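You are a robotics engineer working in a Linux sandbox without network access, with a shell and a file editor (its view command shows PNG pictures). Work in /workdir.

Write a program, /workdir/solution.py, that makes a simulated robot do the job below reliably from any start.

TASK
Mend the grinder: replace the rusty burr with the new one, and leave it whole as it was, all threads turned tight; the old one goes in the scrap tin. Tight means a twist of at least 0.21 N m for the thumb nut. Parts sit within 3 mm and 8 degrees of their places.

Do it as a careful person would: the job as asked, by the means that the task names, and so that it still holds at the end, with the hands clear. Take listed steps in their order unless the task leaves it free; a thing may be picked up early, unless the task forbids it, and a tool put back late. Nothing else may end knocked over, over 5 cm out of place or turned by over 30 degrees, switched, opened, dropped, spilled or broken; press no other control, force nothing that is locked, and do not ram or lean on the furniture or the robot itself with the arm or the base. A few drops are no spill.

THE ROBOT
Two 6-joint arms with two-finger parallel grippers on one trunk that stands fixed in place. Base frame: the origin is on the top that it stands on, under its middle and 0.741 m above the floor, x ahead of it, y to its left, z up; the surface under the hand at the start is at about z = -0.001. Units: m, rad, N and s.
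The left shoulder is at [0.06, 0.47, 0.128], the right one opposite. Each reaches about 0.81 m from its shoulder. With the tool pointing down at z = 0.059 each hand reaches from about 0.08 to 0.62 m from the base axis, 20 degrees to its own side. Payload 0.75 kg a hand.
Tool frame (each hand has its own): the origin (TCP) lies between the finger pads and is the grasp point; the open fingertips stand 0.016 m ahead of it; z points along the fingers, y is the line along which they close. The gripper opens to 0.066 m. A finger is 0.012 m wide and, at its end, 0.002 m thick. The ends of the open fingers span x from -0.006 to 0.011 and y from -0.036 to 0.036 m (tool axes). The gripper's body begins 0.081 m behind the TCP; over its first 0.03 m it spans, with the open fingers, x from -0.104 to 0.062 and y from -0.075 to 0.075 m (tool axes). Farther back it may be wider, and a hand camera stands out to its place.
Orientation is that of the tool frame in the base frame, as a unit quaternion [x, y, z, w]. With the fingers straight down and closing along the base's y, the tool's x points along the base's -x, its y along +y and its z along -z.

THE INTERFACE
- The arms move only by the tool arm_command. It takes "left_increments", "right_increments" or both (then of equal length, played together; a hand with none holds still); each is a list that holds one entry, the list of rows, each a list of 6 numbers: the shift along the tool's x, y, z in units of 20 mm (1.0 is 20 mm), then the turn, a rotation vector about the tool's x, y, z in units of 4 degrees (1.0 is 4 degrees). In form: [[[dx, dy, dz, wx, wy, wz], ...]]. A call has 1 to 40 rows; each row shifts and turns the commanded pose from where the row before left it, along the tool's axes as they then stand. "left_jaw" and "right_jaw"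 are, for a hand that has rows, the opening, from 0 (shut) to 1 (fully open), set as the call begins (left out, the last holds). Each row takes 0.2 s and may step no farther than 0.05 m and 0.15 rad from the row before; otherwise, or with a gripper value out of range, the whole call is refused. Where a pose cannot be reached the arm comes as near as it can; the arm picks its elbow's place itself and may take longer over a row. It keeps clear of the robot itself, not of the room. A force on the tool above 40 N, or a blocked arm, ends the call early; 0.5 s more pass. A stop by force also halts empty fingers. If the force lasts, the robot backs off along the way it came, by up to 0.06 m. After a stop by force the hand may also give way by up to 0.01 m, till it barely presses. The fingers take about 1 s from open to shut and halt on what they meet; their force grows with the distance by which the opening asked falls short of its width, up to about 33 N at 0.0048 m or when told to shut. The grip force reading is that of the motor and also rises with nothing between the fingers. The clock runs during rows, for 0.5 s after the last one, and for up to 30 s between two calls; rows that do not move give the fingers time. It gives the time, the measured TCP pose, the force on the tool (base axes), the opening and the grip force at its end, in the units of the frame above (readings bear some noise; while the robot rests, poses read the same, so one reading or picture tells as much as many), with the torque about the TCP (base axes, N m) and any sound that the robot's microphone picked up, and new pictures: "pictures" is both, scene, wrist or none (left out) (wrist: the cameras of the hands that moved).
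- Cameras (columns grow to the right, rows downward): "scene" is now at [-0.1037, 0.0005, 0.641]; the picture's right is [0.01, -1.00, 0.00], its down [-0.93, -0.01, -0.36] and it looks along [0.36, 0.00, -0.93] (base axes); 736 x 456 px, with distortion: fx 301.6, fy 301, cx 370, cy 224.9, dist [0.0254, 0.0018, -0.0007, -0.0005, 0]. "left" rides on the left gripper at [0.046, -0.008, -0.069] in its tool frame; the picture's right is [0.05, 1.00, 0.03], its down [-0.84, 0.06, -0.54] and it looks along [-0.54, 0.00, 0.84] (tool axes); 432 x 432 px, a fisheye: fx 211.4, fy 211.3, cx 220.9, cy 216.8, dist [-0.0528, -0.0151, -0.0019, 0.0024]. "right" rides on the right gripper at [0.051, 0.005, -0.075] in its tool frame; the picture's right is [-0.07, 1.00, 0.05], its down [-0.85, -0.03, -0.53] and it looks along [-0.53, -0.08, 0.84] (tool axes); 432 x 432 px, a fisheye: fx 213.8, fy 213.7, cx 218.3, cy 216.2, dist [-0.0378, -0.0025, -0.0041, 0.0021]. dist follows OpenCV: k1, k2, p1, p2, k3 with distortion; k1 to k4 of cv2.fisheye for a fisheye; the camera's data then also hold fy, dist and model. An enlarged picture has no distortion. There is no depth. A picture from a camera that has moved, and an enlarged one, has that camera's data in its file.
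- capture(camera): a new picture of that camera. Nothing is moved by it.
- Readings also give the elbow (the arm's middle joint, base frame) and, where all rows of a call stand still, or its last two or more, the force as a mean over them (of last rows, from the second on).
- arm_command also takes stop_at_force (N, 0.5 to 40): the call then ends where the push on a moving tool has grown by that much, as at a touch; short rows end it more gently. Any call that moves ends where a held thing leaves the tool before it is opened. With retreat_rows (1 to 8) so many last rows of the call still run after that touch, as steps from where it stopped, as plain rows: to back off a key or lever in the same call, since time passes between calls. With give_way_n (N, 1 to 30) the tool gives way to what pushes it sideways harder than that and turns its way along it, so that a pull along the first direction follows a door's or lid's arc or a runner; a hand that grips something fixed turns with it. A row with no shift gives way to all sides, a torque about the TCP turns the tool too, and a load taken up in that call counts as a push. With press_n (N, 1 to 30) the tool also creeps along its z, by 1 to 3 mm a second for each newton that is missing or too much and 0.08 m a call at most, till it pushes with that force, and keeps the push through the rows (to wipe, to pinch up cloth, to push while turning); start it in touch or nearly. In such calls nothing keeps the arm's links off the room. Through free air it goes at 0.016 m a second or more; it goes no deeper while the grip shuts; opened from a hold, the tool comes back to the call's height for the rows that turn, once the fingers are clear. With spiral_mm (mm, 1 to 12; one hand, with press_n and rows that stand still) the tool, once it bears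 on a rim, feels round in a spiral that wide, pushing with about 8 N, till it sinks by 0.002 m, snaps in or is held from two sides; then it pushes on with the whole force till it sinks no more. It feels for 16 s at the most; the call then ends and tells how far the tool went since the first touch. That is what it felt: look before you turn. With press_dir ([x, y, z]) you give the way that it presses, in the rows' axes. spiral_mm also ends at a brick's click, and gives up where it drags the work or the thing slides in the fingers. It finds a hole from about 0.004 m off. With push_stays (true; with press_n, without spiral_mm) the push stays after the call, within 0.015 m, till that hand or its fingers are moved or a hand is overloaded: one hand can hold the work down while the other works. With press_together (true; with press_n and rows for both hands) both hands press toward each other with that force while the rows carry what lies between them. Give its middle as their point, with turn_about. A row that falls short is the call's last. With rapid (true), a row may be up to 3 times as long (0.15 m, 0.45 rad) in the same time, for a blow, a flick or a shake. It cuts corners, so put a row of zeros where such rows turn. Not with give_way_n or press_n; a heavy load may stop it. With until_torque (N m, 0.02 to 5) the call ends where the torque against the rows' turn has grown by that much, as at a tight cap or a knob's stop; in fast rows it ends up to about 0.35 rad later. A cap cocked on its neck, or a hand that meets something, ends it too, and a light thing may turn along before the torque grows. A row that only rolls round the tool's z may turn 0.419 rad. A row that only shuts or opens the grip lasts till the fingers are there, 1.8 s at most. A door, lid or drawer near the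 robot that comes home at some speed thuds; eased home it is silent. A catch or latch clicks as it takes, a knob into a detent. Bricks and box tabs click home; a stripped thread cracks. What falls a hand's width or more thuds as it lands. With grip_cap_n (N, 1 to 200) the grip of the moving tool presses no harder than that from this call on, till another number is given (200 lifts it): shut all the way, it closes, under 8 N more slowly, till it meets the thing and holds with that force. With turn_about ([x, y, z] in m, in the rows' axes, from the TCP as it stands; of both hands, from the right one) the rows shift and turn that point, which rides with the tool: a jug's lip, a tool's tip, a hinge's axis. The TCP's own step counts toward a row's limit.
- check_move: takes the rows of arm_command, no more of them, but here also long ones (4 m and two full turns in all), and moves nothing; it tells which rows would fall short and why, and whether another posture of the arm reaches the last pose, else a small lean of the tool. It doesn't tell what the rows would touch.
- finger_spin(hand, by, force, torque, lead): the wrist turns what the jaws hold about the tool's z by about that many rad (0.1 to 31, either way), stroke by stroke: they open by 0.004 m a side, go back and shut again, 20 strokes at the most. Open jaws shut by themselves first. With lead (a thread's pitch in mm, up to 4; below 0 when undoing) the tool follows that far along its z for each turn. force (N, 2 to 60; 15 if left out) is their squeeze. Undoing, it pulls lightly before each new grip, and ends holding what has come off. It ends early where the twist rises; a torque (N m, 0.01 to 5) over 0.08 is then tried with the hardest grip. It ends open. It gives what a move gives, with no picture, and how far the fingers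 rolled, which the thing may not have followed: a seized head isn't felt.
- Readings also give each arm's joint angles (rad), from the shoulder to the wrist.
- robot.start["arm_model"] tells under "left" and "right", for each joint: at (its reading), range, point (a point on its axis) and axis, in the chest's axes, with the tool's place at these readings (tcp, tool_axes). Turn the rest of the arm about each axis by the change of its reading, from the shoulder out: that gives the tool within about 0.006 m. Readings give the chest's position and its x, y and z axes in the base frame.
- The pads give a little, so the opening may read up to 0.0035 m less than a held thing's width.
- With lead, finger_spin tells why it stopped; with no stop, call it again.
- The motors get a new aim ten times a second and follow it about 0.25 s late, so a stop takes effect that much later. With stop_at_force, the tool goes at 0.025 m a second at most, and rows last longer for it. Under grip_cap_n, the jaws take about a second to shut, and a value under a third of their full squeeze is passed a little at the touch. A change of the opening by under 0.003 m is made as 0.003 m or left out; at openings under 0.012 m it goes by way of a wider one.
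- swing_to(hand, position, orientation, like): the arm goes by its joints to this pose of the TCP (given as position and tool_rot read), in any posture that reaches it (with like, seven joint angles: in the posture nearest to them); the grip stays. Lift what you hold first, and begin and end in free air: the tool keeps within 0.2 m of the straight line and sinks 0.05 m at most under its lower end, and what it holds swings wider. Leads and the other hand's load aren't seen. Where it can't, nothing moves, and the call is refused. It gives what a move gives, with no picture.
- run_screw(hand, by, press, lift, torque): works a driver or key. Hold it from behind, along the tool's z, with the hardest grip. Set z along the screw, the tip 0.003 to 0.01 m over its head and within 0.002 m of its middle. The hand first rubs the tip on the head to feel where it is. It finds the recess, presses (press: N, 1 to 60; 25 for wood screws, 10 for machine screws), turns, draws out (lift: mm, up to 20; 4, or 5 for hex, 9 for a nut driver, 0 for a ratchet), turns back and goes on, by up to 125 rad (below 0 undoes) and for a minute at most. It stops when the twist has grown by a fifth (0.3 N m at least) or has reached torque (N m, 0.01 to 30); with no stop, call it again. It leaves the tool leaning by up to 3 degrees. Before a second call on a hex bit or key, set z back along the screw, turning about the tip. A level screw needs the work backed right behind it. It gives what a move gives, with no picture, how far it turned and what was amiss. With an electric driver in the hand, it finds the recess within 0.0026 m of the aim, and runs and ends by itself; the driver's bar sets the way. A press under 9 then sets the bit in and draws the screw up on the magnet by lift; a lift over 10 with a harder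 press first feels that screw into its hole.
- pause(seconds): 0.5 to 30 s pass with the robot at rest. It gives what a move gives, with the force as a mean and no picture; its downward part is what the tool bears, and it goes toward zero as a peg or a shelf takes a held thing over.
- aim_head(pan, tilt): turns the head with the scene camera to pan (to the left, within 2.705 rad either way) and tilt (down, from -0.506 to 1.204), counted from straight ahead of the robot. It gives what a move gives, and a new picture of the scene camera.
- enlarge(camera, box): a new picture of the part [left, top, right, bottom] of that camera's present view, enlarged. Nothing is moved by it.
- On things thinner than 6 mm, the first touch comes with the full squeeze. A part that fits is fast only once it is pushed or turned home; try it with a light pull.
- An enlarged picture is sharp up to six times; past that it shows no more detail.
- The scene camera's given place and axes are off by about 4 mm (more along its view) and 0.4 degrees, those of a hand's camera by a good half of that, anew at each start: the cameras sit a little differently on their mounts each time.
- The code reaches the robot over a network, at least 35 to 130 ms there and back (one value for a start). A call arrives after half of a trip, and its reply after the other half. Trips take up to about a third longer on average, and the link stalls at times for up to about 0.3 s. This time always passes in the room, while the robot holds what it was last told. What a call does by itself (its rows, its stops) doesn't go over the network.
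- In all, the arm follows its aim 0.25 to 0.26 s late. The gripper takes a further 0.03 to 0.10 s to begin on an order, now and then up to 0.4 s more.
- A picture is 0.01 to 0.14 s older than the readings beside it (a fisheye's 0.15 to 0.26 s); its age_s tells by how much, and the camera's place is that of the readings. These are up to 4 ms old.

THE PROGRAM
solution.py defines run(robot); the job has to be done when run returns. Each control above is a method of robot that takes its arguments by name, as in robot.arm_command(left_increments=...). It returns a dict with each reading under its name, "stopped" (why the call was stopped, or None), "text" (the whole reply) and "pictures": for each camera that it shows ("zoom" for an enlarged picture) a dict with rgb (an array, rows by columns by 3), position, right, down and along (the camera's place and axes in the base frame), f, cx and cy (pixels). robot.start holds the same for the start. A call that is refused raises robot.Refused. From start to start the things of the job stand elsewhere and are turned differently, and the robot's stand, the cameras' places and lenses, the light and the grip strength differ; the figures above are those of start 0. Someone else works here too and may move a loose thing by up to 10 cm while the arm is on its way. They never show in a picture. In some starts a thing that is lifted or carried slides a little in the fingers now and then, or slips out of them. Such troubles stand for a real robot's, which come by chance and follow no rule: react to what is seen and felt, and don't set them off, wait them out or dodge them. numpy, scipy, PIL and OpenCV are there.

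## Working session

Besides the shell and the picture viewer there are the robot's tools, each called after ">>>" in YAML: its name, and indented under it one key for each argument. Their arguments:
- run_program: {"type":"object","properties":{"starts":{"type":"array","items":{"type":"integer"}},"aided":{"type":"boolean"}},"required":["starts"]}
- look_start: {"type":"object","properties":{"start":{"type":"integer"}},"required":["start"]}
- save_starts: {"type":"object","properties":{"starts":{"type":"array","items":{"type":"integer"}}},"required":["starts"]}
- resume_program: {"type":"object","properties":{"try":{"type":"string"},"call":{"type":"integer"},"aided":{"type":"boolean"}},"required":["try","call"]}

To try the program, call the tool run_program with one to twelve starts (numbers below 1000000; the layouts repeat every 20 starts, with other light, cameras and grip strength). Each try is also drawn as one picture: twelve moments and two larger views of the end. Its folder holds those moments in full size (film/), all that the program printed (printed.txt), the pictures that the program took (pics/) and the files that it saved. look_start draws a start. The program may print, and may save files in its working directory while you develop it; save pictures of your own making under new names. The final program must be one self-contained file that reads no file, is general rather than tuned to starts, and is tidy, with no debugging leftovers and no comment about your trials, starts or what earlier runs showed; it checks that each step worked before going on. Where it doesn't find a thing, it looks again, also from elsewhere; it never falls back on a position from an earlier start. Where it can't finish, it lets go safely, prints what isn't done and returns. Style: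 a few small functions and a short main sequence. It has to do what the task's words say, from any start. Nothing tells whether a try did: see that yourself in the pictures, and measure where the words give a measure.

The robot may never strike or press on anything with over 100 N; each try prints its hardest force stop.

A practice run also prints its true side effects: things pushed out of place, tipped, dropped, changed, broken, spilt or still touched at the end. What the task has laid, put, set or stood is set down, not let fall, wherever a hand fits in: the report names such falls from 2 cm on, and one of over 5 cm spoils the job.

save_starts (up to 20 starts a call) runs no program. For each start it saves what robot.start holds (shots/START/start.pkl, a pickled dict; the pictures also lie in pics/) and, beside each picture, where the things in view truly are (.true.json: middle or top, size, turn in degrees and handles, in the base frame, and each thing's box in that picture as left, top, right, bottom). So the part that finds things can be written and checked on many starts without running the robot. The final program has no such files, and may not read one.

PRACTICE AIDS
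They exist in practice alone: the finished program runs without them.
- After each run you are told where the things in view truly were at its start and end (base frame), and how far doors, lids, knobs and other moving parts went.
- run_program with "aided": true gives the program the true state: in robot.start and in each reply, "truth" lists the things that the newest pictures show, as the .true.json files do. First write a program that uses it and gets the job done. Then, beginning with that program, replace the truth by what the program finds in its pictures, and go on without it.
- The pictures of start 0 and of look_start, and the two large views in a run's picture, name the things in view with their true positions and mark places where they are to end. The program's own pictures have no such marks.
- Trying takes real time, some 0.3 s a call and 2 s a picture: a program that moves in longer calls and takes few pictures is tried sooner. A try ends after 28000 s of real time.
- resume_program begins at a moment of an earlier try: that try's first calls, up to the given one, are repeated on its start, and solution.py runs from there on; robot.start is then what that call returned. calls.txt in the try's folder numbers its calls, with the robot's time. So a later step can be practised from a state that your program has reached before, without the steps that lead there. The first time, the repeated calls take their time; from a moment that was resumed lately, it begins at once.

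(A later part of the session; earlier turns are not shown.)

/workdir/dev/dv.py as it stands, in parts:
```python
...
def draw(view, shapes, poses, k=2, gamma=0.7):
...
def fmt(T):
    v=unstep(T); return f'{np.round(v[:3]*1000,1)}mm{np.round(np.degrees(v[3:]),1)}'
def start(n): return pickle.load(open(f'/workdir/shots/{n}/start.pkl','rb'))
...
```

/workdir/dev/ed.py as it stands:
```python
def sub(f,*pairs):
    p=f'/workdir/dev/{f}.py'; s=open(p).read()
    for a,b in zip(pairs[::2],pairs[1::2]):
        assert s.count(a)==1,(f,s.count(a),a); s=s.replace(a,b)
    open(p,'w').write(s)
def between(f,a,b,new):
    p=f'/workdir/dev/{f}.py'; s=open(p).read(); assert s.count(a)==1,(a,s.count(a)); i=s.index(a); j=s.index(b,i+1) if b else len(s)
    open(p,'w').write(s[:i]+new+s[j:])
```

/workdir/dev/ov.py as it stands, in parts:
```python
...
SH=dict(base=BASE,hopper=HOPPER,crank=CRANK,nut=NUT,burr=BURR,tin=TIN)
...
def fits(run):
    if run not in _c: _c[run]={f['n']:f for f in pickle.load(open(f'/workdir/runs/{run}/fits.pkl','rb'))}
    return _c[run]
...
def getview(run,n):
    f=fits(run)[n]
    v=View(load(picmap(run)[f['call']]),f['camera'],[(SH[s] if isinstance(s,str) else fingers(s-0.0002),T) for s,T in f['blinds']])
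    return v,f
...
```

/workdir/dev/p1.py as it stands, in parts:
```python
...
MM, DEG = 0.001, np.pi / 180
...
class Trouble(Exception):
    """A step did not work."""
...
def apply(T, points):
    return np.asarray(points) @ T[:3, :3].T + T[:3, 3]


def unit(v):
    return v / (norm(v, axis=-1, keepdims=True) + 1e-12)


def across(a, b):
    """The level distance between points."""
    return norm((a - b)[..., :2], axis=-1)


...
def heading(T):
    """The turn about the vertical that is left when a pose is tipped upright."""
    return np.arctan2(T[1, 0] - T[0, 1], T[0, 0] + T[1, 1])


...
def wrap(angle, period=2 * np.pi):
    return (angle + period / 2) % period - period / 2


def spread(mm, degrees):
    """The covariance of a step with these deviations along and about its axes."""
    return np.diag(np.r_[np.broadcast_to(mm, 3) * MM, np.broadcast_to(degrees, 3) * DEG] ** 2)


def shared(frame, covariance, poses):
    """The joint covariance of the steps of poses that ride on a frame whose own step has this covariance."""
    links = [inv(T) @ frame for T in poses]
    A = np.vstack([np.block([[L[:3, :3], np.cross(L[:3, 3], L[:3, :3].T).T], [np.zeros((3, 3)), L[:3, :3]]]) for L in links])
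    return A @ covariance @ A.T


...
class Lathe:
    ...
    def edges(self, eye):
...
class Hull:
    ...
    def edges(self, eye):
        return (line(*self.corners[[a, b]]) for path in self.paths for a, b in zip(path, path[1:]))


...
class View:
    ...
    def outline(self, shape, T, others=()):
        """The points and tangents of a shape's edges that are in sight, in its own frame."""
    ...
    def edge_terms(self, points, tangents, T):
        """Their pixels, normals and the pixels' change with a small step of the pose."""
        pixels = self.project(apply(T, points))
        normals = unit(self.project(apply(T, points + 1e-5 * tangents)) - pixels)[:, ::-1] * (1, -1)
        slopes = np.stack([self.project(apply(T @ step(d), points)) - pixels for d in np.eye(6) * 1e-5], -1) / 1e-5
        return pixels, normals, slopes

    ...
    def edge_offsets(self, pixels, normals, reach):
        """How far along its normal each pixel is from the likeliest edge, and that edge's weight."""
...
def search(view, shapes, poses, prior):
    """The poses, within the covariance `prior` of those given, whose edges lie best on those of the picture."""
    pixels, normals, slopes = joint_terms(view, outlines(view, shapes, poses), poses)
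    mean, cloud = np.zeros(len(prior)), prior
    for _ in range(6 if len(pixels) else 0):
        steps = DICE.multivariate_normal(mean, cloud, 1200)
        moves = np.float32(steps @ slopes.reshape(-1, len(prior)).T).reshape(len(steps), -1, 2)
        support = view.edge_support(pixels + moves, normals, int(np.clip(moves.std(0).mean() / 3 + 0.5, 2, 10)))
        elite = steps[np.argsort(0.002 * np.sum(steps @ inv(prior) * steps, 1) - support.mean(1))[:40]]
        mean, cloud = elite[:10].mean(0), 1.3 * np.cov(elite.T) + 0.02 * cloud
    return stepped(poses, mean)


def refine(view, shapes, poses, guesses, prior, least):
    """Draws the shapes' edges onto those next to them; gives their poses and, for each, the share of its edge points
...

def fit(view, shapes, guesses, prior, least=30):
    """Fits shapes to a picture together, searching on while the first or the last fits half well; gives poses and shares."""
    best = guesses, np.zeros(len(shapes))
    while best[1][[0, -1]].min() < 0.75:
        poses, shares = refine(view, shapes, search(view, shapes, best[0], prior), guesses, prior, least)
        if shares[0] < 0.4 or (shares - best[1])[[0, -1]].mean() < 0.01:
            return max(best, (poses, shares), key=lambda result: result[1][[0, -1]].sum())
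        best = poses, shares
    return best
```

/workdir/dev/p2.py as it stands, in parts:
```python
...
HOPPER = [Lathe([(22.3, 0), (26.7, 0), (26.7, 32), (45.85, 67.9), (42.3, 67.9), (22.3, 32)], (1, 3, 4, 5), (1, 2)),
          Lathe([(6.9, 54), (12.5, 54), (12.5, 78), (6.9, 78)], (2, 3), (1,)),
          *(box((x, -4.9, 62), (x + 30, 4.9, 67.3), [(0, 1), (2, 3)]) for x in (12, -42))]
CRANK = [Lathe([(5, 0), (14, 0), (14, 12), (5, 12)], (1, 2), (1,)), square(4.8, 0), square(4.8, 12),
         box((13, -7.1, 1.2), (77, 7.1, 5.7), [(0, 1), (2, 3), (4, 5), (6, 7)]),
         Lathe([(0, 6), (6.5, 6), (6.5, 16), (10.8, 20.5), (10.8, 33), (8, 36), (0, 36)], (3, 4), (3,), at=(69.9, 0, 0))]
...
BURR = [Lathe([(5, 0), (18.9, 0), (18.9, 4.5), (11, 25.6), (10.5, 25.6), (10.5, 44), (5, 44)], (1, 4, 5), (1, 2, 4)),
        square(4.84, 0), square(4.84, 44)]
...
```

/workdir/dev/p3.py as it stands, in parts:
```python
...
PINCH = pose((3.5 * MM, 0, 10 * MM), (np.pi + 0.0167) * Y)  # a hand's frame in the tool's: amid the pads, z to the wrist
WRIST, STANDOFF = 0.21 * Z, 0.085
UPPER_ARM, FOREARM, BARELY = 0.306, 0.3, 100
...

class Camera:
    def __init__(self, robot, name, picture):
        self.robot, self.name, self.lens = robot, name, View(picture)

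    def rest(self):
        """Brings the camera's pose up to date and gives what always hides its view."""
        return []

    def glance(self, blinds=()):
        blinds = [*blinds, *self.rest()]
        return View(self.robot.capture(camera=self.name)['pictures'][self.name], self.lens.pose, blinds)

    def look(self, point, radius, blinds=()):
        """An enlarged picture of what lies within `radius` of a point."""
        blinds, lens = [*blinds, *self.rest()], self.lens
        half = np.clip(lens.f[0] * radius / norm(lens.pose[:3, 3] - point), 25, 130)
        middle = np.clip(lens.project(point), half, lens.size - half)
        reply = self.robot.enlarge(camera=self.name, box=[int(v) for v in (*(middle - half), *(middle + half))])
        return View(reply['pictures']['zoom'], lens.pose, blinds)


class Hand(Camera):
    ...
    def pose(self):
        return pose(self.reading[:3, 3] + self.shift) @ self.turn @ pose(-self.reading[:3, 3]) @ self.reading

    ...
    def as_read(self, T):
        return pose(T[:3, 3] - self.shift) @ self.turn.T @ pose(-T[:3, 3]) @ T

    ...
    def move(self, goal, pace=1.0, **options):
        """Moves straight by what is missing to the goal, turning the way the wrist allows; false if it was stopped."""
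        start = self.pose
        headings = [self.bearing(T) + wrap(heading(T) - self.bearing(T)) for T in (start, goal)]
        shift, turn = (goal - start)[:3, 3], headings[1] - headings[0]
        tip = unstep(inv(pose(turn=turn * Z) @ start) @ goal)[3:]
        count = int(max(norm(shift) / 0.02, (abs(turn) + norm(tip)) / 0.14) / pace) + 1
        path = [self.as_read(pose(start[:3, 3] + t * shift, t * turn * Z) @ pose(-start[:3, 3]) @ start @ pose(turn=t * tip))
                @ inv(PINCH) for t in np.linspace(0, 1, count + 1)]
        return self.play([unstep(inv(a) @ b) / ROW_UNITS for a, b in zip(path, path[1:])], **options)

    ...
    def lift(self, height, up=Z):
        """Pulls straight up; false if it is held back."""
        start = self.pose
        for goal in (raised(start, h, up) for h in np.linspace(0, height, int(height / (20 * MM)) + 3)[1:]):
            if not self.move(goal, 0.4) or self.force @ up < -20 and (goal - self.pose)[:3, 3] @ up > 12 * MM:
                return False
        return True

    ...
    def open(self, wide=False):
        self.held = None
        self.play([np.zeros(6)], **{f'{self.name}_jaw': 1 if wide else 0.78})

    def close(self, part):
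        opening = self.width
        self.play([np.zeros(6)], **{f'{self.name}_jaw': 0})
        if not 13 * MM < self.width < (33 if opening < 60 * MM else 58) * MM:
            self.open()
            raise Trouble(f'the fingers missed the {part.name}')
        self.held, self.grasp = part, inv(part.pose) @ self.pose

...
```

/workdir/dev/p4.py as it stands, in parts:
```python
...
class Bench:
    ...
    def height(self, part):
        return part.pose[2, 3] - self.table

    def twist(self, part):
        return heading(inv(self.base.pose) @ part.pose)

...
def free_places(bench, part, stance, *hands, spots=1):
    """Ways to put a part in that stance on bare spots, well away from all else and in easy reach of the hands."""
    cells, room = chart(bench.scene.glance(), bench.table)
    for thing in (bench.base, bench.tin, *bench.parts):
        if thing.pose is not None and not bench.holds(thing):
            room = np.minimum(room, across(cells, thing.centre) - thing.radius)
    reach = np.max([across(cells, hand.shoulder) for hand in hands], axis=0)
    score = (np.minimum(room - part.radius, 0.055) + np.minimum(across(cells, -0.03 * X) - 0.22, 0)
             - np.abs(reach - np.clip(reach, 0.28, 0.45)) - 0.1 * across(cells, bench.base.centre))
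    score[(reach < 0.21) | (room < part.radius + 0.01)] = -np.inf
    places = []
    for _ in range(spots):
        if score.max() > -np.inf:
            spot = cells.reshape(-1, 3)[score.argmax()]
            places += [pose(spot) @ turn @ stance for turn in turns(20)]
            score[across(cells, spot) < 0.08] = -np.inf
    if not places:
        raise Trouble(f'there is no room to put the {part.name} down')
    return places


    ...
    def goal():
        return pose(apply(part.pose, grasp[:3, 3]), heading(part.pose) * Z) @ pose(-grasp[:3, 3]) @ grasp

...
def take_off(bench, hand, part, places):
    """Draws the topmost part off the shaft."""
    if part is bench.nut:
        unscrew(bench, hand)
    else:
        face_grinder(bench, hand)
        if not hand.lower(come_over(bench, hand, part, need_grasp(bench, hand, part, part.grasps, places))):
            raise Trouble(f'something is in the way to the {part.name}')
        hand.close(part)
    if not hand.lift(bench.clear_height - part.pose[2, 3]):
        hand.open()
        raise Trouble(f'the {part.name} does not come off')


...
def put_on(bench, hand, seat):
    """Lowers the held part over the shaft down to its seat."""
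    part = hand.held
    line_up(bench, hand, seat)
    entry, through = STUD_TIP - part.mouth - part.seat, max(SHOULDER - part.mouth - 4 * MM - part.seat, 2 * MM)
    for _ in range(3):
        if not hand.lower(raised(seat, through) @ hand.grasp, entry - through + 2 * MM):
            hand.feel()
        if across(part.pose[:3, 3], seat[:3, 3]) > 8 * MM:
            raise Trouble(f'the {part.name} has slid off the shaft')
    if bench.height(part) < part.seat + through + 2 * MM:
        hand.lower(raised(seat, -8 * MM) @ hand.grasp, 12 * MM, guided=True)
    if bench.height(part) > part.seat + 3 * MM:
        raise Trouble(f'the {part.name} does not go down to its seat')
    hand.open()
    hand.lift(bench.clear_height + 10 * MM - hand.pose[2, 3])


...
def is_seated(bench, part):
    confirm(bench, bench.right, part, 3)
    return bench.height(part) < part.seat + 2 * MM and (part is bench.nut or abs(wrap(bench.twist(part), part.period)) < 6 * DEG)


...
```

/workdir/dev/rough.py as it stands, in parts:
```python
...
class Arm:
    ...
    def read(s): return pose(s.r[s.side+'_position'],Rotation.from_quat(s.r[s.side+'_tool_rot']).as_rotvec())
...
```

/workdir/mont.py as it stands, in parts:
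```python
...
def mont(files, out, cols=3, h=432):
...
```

```bash
cd /workdir/dev; mkdir -p old30; cp p?.py old30/; cat > t21.py <<'E'
import os,sys; os.environ['OMP_NUM_THREADS']='1'
name=sys.argv[1]; kind=sys.argv[2] if len(sys.argv)>2 else ''; sys.argv=['x']
from ov import *
import collections
R=collections.defaultdict(list); rng=np.random.default_rng(1)
for run in [os.path.basename(r) for r in sorted(glob.glob('/workdir/runs/029_*')+glob.glob('/workdir/runs/030_*'))]:
    if run=='030_start76': continue
    for n,f in fits(run).items():
        if f['names'][-1]==name and f['shares'][-1]>0.7 and 'find' not in f['who'] and 'set_down' not in f['who']:
            v,_=getview(run,n); a=rng.choice([-1,1])*rng.uniform(9,18)
            g=list(f['guesses']); cur=heading(inv(f['poses'][-1])@g[-1]); g[-1]=g[-1]@pose(turn=(a*DEG-cur)*Z)
            prior=f['prior'].copy()
            if kind=='w' and 'locate' in f['who']: prior[-1,-1]+=(8*DEG)**2
            P,S=fit(v,[SH[s] for s in f['names']],g,prior,110 if 'sight' in f['who'] else 30)
            R[f['who']].append((abs(heading(inv(f['poses'][-1])@P[-1]))/DEG,S[-1]-f['shares'][-1],run[9:],n))
for k,v in R.items():
    e=np.array([x[0] for x in v]); print(k,len(v),'bad',(e>4).sum(),'median',np.median(e).round(1),[(round(float(a)),round(float(b),2),c,d) for a,b,c,d in v if a>4][:5])
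E
(python3 t21.py hopper > a.txt &  python3 t21.py burr > b.txt; wait); cut -c1-90 a.txt b.txt
python3 - <<'E'
from ed import *
sub('p1',"""    mean, cloud = np.zeros(len(prior)), prior
""","""    spins = slopes[..., 5::6]
    spins *= np.abs(normals[:, None] @ spins) > 0.02 * norm(spins, axis=1, keepdims=True)  # a ring stays put as it spins
    mean, cloud = np.zeros(len(prior)), prior
""")
E
(python3 t21.py hopper > a.txt &  python3 t21.py burr > b.txt; wait); cat a.txt b.txt
```

```text
fit_grinder<locate<face_grinder 24 bad 22 median 14.8 [(17, -0.08, '63', 39), (17, -0.07, 
fit_grinder<locate<confirm 47 bad 38 median 14.7 [(15, -0.09, '63', 168), (16, -0.07, '64'
sight<look_again<pick_up 167 bad 156 median 13.5 [(15, -0.1, '63', 158), (14, -0.01, '63',
see_held<line_up<put_on 46 bad 42 median 14.7 [(13, -0.11, '63', 165), (17, -0.07, '64', 1
fit_grinder<locate<line_up 23 bad 21 median 14.5 [(11, -0.08, '63', 173), (15, -0.05, '64'
fit_grinder<locate<face_grinder 23 bad 23 median 12.6 [(18, -0.19, '63', 103), (21, -0.1, 
fit_grinder<locate<confirm 45 bad 45 median 13.1 [(10, 0.0, '63', 104), (14, -0.02, '63', 
see_held<scrap<attempt 23 bad 21 median 10.8 [(11, -0.04, '63', 105), (10, -0.07, '64', 10
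sight<look_again<pick_up 88 bad 22 median 1.0 [(25, 0.14, '65', 187), (27, 0.13, '65', 188
see_held<line_up<put_on 46 bad 40 median 12.3 [(14, -0.09, '63', 153), (15, -0.07, '63', 1
fit_grinder<locate<line_up 21 bad 21 median 13.1 [(13, 0.01, '64', 167), (11, -0.04, '65',
fit_grinder<locate<face_grinder 24 bad 18 median 14.5 [(17, -0.08, '63', 39), (17, -0.07, '64', 40), (7, -0.08, '65', 40), (6, -0.06, '66', 51), (15, -0.06, '67', 38)]
fit_grinder<locate<confirm 47 bad 13 median 0.1 [(16, -0.07, '64', 169), (10, -0.08, '65', 41), (17, -0.07, '65', 205), (15, -0.06, '66', 216), (15, -0.05, '68', 57)]
sight<look_again<pick_up 167 bad 100 median 9.9 [(9, 0.0, '63', 159), (19, 0.02, '63', 160), (9, 0.0, '63', 161), (17, -0.0, '63', 162), (17, 0.01, '64', 160)]
see_held<line_up<put_on 46 bad 17 median 0.1 [(21, -0.04, '64', 168), (8, -0.04, '66', 213), (15, -0.04, '66', 215), (18, -0.08, '68', 184), (17, -0.13, '71', 213)]
fit_grinder<locate<line_up 23 bad 9 median 0.2 [(18, -0.06, '66', 221), (15, -0.09, '67', 172), (16, -0.07, '70', 280), (16, -0.06, '71', 221), (16, -0.09, '73', 174)]
fit_grinder<locate<face_grinder 23 bad 23 median 12.5 [(18, -0.2, '63', 103), (21, -0.1, '64', 104), (8, -0.04, '65', 104), (15, -0.5, '66', 115), (13, -0.05, '67', 102)]
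fit_grinder<locate<confirm 45 bad 45 median 13.1 [(10, 0.0, '63', 104), (14, -0.02, '63', 156), (12, 0.0, '64', 105), (15, -0.04, '64', 157), (17, -0.1, '65', 105)]
see_held<scrap<attempt 23 bad 21 median 10.8 [(11, -0.06, '63', 105), (10, -0.09, '64', 106), (5, 0.01, '65', 106), (14, -0.08, '66', 117), (15, -0.02, '67', 104)]
sight<look_again<pick_up 88 bad 22 median 1.0 [(25, 0.14, '65', 187), (27, 0.13, '65', 188), (24, 0.15, '67', 149), (23, 0.12, '67', 150), (13, -0.03, '69', 151)]
see_held<line_up<put_on 46 bad 40 median 11.5 [(14, -0.09, '63', 153), (15, -0.07, '63', 155), (13, -0.1, '64', 154), (17, -0.1, '64', 156), (9, -0.17, '65', 190)]
fit_grinder<locate<line_up 21 bad 21 median 13.1 [(13, 0.01, '64', 167), (11, -0.04, '65', 203), (17, -0.04, '66', 214), (14, -0.0, '67', 165), (11, -0.02, '68', 183)]
```

```bash
cd /workdir/dev; cp old30/p1.py p1.py; python3 - <<'E'
from ed import *
s=open('p1.py').read()
i=s.index('def fit(view')
s=s[:i]+'''def dial(view, shapes, poses, angles):
    """The poses with the last one, if its shape is mostly round, spun by the angle that best suits its few other edges."""
    def score(T):
        pixels, normals, slopes = view.edge_terms(*view.outline(shapes[-1], T, list(zip(shapes, poses))[:-1]), T)
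        telling = np.abs(np.sum(normals * slopes[..., 5], 1)) > 0.02 * norm(slopes[..., 5], axis=1) + 0.1
        if not 0 < telling.sum() < 0.4 * len(telling):
            return 0
        offset, weight = view.edge_offsets(pixels[telling], normals[telling], 2)
        return np.sum(np.minimum(2 * weight, 1) * np.exp(-offset ** 2 / 4) - 0.3)

    spun = [poses[-1] @ pose(turn=angle * Z) for angle in angles]
    return [*poses[:-1], spun[np.argmax([score(T) for T in spun] - 3 * np.abs(angles))]]


def fit(view, shapes, guesses, prior, least=30):
    """Fits shapes to a picture together, searching on while the first or the last fits half well; gives poses and shares."""
    best = guesses, np.zeros(len(shapes))
    while best[1][[0, -1]].min() < 0.75:
        poses, shares = refine(view, shapes, search(view, shapes, best[0], prior), guesses, prior, least)
        gain = (shares - best[1])[[0, -1]].mean()
        best = (poses, shares) if gain > 0 else best
        if shares[0] < 0.4 or gain < 0.01:
            break
    if best[1][-1] > 0.55:
        poses = dial(view, shapes, best[0], np.linspace(-3, 3, 31) * np.sqrt(prior[-1, -1]))
        return refine(view, shapes, poses, guesses, prior, least)
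    return best
'''
open('p1.py','w').write(s)
E
time (python3 t21.py hopper > a.txt &  python3 t21.py burr > b.txt; wait); cat a.txt b.txt
```

```text
fit_grinder<locate<face_grinder 24 bad 0 median 0.0 []
fit_grinder<locate<confirm 47 bad 0 median 0.1 []
sight<look_again<pick_up 167 bad 108 median 16.3 [(12, 0.0, '63', 159), (40, 0.03, '63', 160), (54, 0.02, '63', 161), (22, 0.02, '63', 162), (26, 0.09, '63', 163)]
see_held<line_up<put_on 46 bad 2 median 0.1 [(13, -0.08, '68', 184), (18, -0.05, '86', 179)]
fit_grinder<locate<line_up 23 bad 0 median 0.1 []
fit_grinder<locate<face_grinder 23 bad 23 median 12.6 [(18, -0.22, '63', 103), (21, -0.1, '64', 104), (8, -0.04, '65', 104), (15, -0.5, '66', 115), (13, -0.05, '67', 102)]
fit_grinder<locate<confirm 45 bad 45 median 13.1 [(10, -0.0, '63', 104), (14, -0.02, '63', 156), (12, 0.01, '64', 105), (15, -0.04, '64', 157), (17, -0.1, '65', 105)]
see_held<scrap<attempt 23 bad 21 median 10.6 [(11, -0.05, '63', 105), (10, -0.09, '64', 106), (5, 0.01, '65', 106), (14, -0.09, '66', 117), (15, -0.01, '67', 104)]
sight<look_again<pick_up 88 bad 19 median 0.9 [(25, 0.14, '65', 187), (27, 0.13, '65', 188), (24, 0.14, '67', 149), (23, 0.13, '67', 150), (53, 0.1, '69', 151)]
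see_held<line_up<put_on 46 bad 40 median 11.4 [(14, -0.06, '63', 153), (15, -0.08, '63', 155), (12, -0.08, '64', 154), (17, -0.1, '64', 156), (9, -0.16, '65', 190)]
fit_grinder<locate<line_up 21 bad 21 median 13.2 [(13, 0.01, '64', 167), (11, -0.04, '65', 203), (17, -0.03, '66', 214), (14, -0.02, '67', 165), (11, -0.02, '68', 183)]
real	4m16.625s
user	6m1.017s
sys	0m2.028s
```

```bash
cd /workdir/dev; cat > t22.py <<'E'
import os,sys; os.environ['OMP_NUM_THREADS']='1'; sys.argv=['x']
from ov import *
ims=[]
for run,n in (('029_start63',153),('029_start63',105),('029_start63',104),('029_start63',152),('029_start68',184),('030_start86',179)):
    v,f=getview(run,n); shapes=[SH[s] for s in f['names']]; out=[]
    for a in range(-21,22,3):
        T=f['poses'][-1]@pose(turn=a*DEG*Z)
        pixels, normals, slopes = v.edge_terms(*v.outline(shapes[-1], T, list(zip(shapes, f['poses']))[:-1]), T)
        telling = np.abs(np.sum(normals * slopes[..., 5], 1)) > 0.02 * norm(slopes[..., 5], axis=1) + 0.1
        offset, weight = v.edge_offsets(pixels[telling], normals[telling], 2)
        out.append(np.sum(np.minimum(2 * weight, 1) * np.exp(-offset ** 2 / 4) - 0.3))
    print(f['who'],telling.sum(),len(telling),np.round(out).astype(int), np.sqrt(f['prior'][-1,-1])/DEG)
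    ims.append(draw(v,shapes,f['poses']))
mont(ims,'v1.png',3,480)
E
python3 t22.py
```

```text
see_held<line_up<put_on 24 164 [ 3  4  5  8 11 13 16 17 15 13 10  8  5  3  2] 5.229753030926112
see_held<scrap<attempt 24 163 [ 5  6  7  9 11 14 16 17 15 13 10  7  4  2  0] 5.229953688351289
fit_grinder<locate<confirm 12 132 [7 8 8 8 8 8 9 9 8 9 8 7 7 6 6] 4.135516896350443
sight<look_again<pick_up 24 168 [-1 -1  2  4  8 11 15 17 15 12  8  5  2  1  0] 12.805187031022935
see_held<line_up<put_on 21 352 [ 0 -1 -1 -3 -4  1  1 17  3  1  0  1  2  1 -1] 5.250771870388737
see_held<line_up<put_on 24 366 [ 2  4  2 -1  0  2 -3 16  2 -1 -1 -4  1  1 -1] 5.219494148489199
```

View /workdir/dev/v1.png

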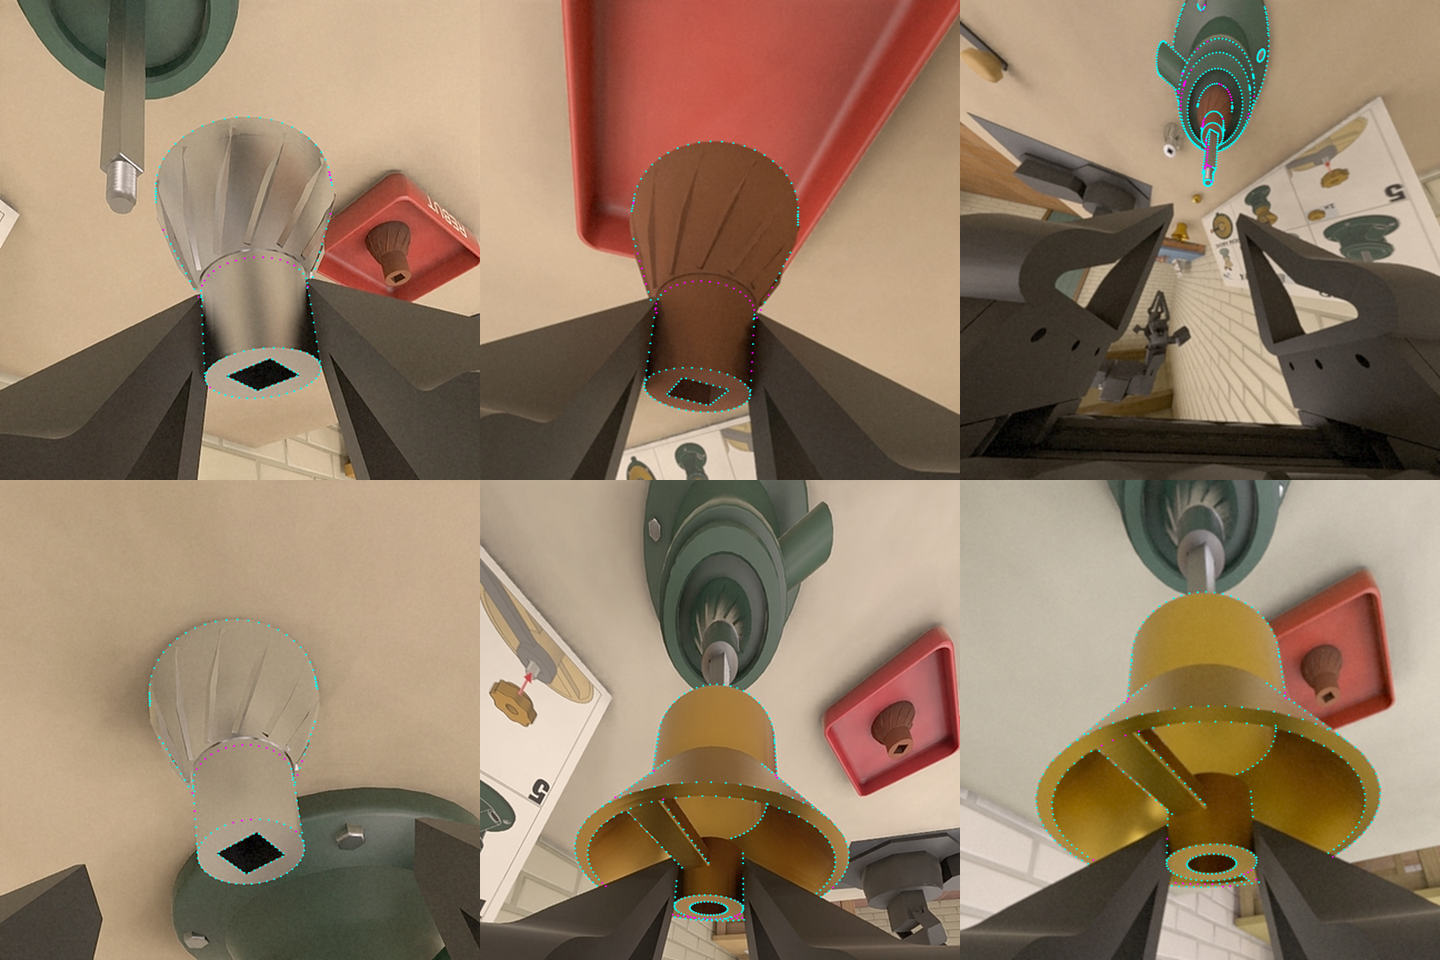

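```bash
cd /workdir/dev; python3 - <<'E'
from ed import *
s=open('p1.py').read()
i=s.index('def dial(view')
s=s[:i]+'''def dial(view, shapes, poses, variance):
    """The spin of the last shape, a mostly round one, that best suits the few edges that tell it."""
    def score(angle):
        T = poses[-1] @ pose(turn=angle * Z)
        pixels, normals, slopes = view.edge_terms(*view.outline(shapes[-1], T, list(zip(shapes, poses))[:-1]), T)
        telling = np.abs(np.sum(normals * slopes[..., 5], 1)) > 0.02 * norm(slopes[..., 5], axis=1) + 0.1
        offset, weight = view.edge_offsets(pixels[telling], normals[telling], 2) if telling.any() else (0, 0)
        return np.sum(np.minimum(2 * weight, 1) * np.exp(-offset ** 2 / 4) - 0.3) - 0.3 * angle ** 2 / variance - 2 * (angle != 0)

    return pose(turn=max(np.arange(-16, 17) * 1.5 * DEG, key=score) * Z)


def fit(view, shapes, guesses, prior, least=30):
    """Fits shapes to a picture together, searching on while the first or the last fits half well; gives poses and shares."""
    poses, shares, gain = guesses, np.zeros(len(shapes)), 1
    while shares[[0, -1]].min() < 0.75 and gain > 0.01:
        result = refine(view, shapes, search(view, shapes, poses, prior), guesses, prior, least)
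        gain = (result[1] - shares)[[0, -1]].mean()
        poses, shares = result if gain > 0 else (poses, shares)
        if shares[0] < 0.4:
            break
    if shares[-1] > 0.55 and shapes[-1] in (HOPPER, BURR):
        spin = dial(view, shapes, poses, prior[-1, -1])
        return refine(view, shapes, *([*T[:-1], T[-1] @ spin] for T in (poses, guesses)), prior, least)
    return poses, shares
'''
open('p1.py','w').write(s)
sub('p4',"""    hand.close(part)
    hand.lift(STANDOFF, goal[:3, 2])""","""    hand.close(part)
    hand.grasp = hand.grasp @ pose((inv(hand.grasp) @ grasp)[1, 3] * Y)  # the jaws centre what they close on
    hand.lift(STANDOFF, goal[:3, 2])""",
"""    if bench.height(part) > part.seat + 3 * MM:
        raise Trouble(f'the {part.name} does not go down to its seat')""","""    if not -5 * MM < bench.height(part) - part.seat < 3 * MM:
        raise Trouble(f'the {part.name} does not come to rest on its seat')""")
s=open('t21.py').read()
s=s.replace("    for n,f in fits(run).items():\n","    top={}\n    for n,f in fits(run).items():\n        if f['shares'][-1]>top.get(f['call'],(0,0))[0]: top[f['call']]=(f['shares'][-1],n)\n    for n,f in fits(run).items():\n        if top.get(f['call'],(0,0))[1]!=n: continue\n")
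s=s.replace("rng.uniform(9,18)","(rng.uniform(0,2) if kind=='0' else rng.uniform(9,18))")
open('t21.py','w').write(s)
E
time (python3 t21.py hopper > a.txt &  python3 t21.py burr > b.txt; wait); cut -c1-150 a.txt b.txt;  (python3 t21.py hopper 0 > a.txt &  python3 t21.py burr 0 > b.txt; wait); cat a.txt b.txt
```

```text
fit_grinder<locate<face_grinder 24 bad 0 median 0.0 []
fit_grinder<locate<confirm 47 bad 0 median 0.0 []
sight<look_again<pick_up 47 bad 0 median 0.0 []
see_held<line_up<put_on 46 bad 0 median 0.0 []
fit_grinder<locate<line_up 23 bad 0 median 0.0 []
fit_grinder<locate<face_grinder 23 bad 23 median 15.1 [(18, -0.19, '63', 103), (21, -0.12, '64', 104), (12, -0.06, '65', 104), (16, -0.24, '66', 115),
fit_grinder<locate<confirm 45 bad 39 median 11.4 [(10, 0.0, '63', 104), (14, -0.02, '63', 156), (12, 0.0, '64', 105), (18, -0.03, '64', 157), (10, 0.0
see_held<scrap<attempt 23 bad 1 median 0.6 [(4, 0.01, '67', 104)]
sight<look_again<pick_up 48 bad 1 median 0.5 [(5, 0.02, '83', 151)]
see_held<line_up<put_on 46 bad 0 median 0.7 []
fit_grinder<locate<line_up 21 bad 21 median 14.2 [(15, -0.0, '64', 167), (13, -0.01, '65', 203), (11, -0.02, '66', 214), (12, 0.02, '67', 165), (17, -
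fit_grinder<locate<face_grinder 24 bad 0 median 0.0 []
fit_grinder<locate<confirm 47 bad 0 median 0.0 []
sight<look_again<pick_up 47 bad 0 median 0.0 []
see_held<line_up<put_on 46 bad 0 median 0.0 []
fit_grinder<locate<line_up 23 bad 0 median 0.0 []
fit_grinder<locate<face_grinder 23 bad 4 median 1.7 [(7, 0.03, '64', 104), (5, -0.02, '68', 120), (5, -0.02, '72', 150), (4, 0.03, '84', 105)]
fit_grinder<locate<confirm 45 bad 0 median 0.8 []
see_held<scrap<attempt 23 bad 0 median 0.3 []
sight<look_again<pick_up 48 bad 1 median 0.1 [(7, -0.01, '83', 151)]
see_held<line_up<put_on 46 bad 0 median 0.2 []
fit_grinder<locate<line_up 21 bad 0 median 1.2 []
real	2m34.697s
user	4m0.396s
sys	0m1.827s
```

```bash
cd /workdir/dev; python3 - <<'E'
from ed import *
sub('p4',"""    return bench.height(part) < part.seat + 2 * MM and (part is bench.nut or abs(wrap(bench.twist(part), part.period)) < 6 * DEG)""",
"""    askew = part in (bench.hopper, bench.crank) and abs(wrap(bench.twist(part), part.period)) > 6 * DEG
    return bench.height(part) < part.seat + 2 * MM and not askew""")
E
cat > t23.py <<'E'
import os,sys; os.environ['OMP_NUM_THREADS']='1'; sys.argv=['x']
from ov import *
out=[]
for run in [os.path.basename(r) for r in sorted(glob.glob('/workdir/runs/02[6-9]_*')+glob.glob('/workdir/runs/030_*'))]:
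    for n,f in fits(run).items():
        if f['names']==['crank'] and f['who'].startswith('see_held<line_up'):
            v,_=getview(run,n); H=f['blinds'][-1][1]@PINCH; g=f['guesses'][0]
            y=apply(inv(H)@g,8.5*MM*Z)[1]; g=H@pose(-y*Y)@inv(H)@g
            (P,),(S,)=fit(v,[CRANK],[g],shared(H,spread((3, 1, 3), (2, 6, 6)),[g]))
            out.append((round(float(S),2),round(float(f['shares'][0]),2),run[:3]+run[9:],round(y*1e3),fmt(inv(H)@P@inv(g)@H)))
            break
for o in sorted(out)[:8]: print(o)
print([o[:4] for o in out if o[1]<0.7])
for n in (476,477,478,479,480,481,482,483,484,487,492):
    v,f=getview('030_start76',n); P,S=fit(v,[SH[s] for s in f['names']],f['guesses'],f['prior'])
    print(n,f['who'][:12],f['shares'][-1].round(2),S[-1].round(2),round(heading(f['poses'][-1])/DEG),round(heading(P[-1])/DEG),end=' | ')
E
python3 t23.py
```

```text
(0.75, 0.74, '02742', 0, '[ 0.5 -0.1  0.7]mm[ 0.3  0.3 -1.4]')
(0.75, 0.75, '02639', 0, '[-0.  -0.1  0.3]mm[ 0.  -6.3 -3.1]')
(0.76, 0.54, '02746', -6, '[-0.7 -0.1 -0.1]mm[ 1.6 -4.1  9.4]')
(0.76, 0.64, '02860', -5, '[0.1 0.1 0.9]mm[2.  0.7 4.8]')
(0.76, 0.76, '02633', -2, '[-1.1 -0.1  0.1]mm[1.  0.  2.7]')
(0.76, 0.76, '02857', -1, '[ 0.3 -0.1 -0.4]mm[-1.  -5.1 -2.4]')
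(0.76, 0.78, '02628', -1, '[ 0.2 -0.  -0.1]mm[ 0.8 -0.5 -0.3]')
(0.77, 0.32, '02856', -10, '[-1.8 -0.2  1. ]mm[ 2.  -0.1  8.6]')
[(0.79, 0.31, '02626', -9), (0.77, 0.34, '02629', 10), (0.85, 0.35, '02630', -12), (0.78, 0.69, '02631', -6), (0.82, 0.63, '02638', 7), (0.76, 0.54, '02746', -6), (0.77, 0.32, '02856', -10), (0.8, 0.29, '02858', -8), (0.76, 0.64, '02860', -5), (0.81, 0.68, '02971', -6), (0.81, 0.64, '03080', -7), (0.86, 0.57, '03081', 9), (0.8, 0.38, '03086', 7)]
476 sight<find<m 0.09 0.09 32 30 | 477 sight<look_a 0.89 0.9 116 92 | 478 sight<look_a 0.89 0.89 146 146 | 479 sight<look_a 0.89 0.88 177 177 | 480 sight<look_a 0.88 0.89 -151 -133 | 481 sight<look_a 0.88 0.94 -125 -107 | 482 sight<look_a 0.9 0.94 -91 -107 | 483 sight<look_a 0.86 0.93 -91 -107 | 484 see_held<lin 0.93 0.94 -93 -107 | 487 fit_grinder< 0.81 0.86 -90 -108 | 492 fit_grinder< 0.88 0.93 -90 -107 | 
```

```bash
cd /workdir/dev; python3 lg.py 030_start75 140 143 '' | cut -c1-140; python3 - <<'E'
from ed import *
sub('p3',"WRIST, STANDOFF = 0.21 * Z, 0.085","WRIST, MAST, STANDOFF = 0.21 * Z, -0.03 * X, 0.085",
"""class Camera:""","""def skirt(point, berth):
    \"\"\"The point, moved out as far as it takes to give the head's mast that berth.\"\"\"
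    return point + unit((point - MAST) * (1, 1, 0)) * max(berth - across(point, MAST), 0)


class Camera:""",
"""        path = [self.as_read(pose(start[:3, 3] + t * shift, t * turn * Z) @ pose(-start[:3, 3]) @ start @ pose(turn=t * tip))
                @ inv(PINCH) for t in np.linspace(0, 1, count + 1)]""",
"""        here, berth = start[:3, 3], min(0.2, *(across(T[:3, 3], MAST) for T in (start, goal)))
        path = [self.as_read(pose(skirt(here + t * shift, berth), t * turn * Z) @ pose(-here) @ start @ pose(turn=t * tip))
                @ inv(PINCH) for t in np.linspace(0, 1, count + 1)]""",
"Moves straight by what is missing to the goal, turning the way the wrist allows; false if it was stopped.",
"Moves by what is missing to the goal, turning the way the wrist allows; false if it was stopped.")
sub('p4',"across(cells, -0.03 * X)","across(cells, MAST)")
E
./mk.sh p1.py p2.py p3.py p4.py log.py && python3 -c "import ast;ast.parse(open('/workdir/solution.py').read())"; grep -n 'def across' -A2 p1.py; grep -n 'def unit' -A2 p1.py
```

```text
c140 t244 r move<lift (164.0,-17.1,207.3|h65.9 t-0.4,0.2) P(-0.4,0.1,199.9|h0.3 t0.9,7.9) F[-2 -8 -5] M0.00 w26.8
c141 t247 r move<go (-2.0,-124.2,203.9|h99.8 t-2.0,5.1) P(120.0,-157.3,196.5|h34.2 t0.7,2.7) F[-1  8 -1] M-0.02 w26.8
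c142 t248 r move<go (-2.4,-124.3,204.2|h99.8 t-2.2,5.1) P(120.2,-157.6,196.8|h34.3 t1.0,2.7) F[-2 10  2] M-0.03 w26.8
c143 t249 r move<go (-2.4,-124.3,204.2|h99.8 t-2.2,5.1) P(120.2,-157.6,196.8|h34.3 t1.0,2.7) F[-2 10  1] M0.00 w26.8
TROUBLE c143 the right arm does not get through
48:def across(a, b):
49-    """The level distance between points."""
50-    return norm((a - b)[..., :2], axis=-1)
44:def unit(v):
45-    return v / (norm(v, axis=-1, keepdims=True) + 1e-12)
46-
```

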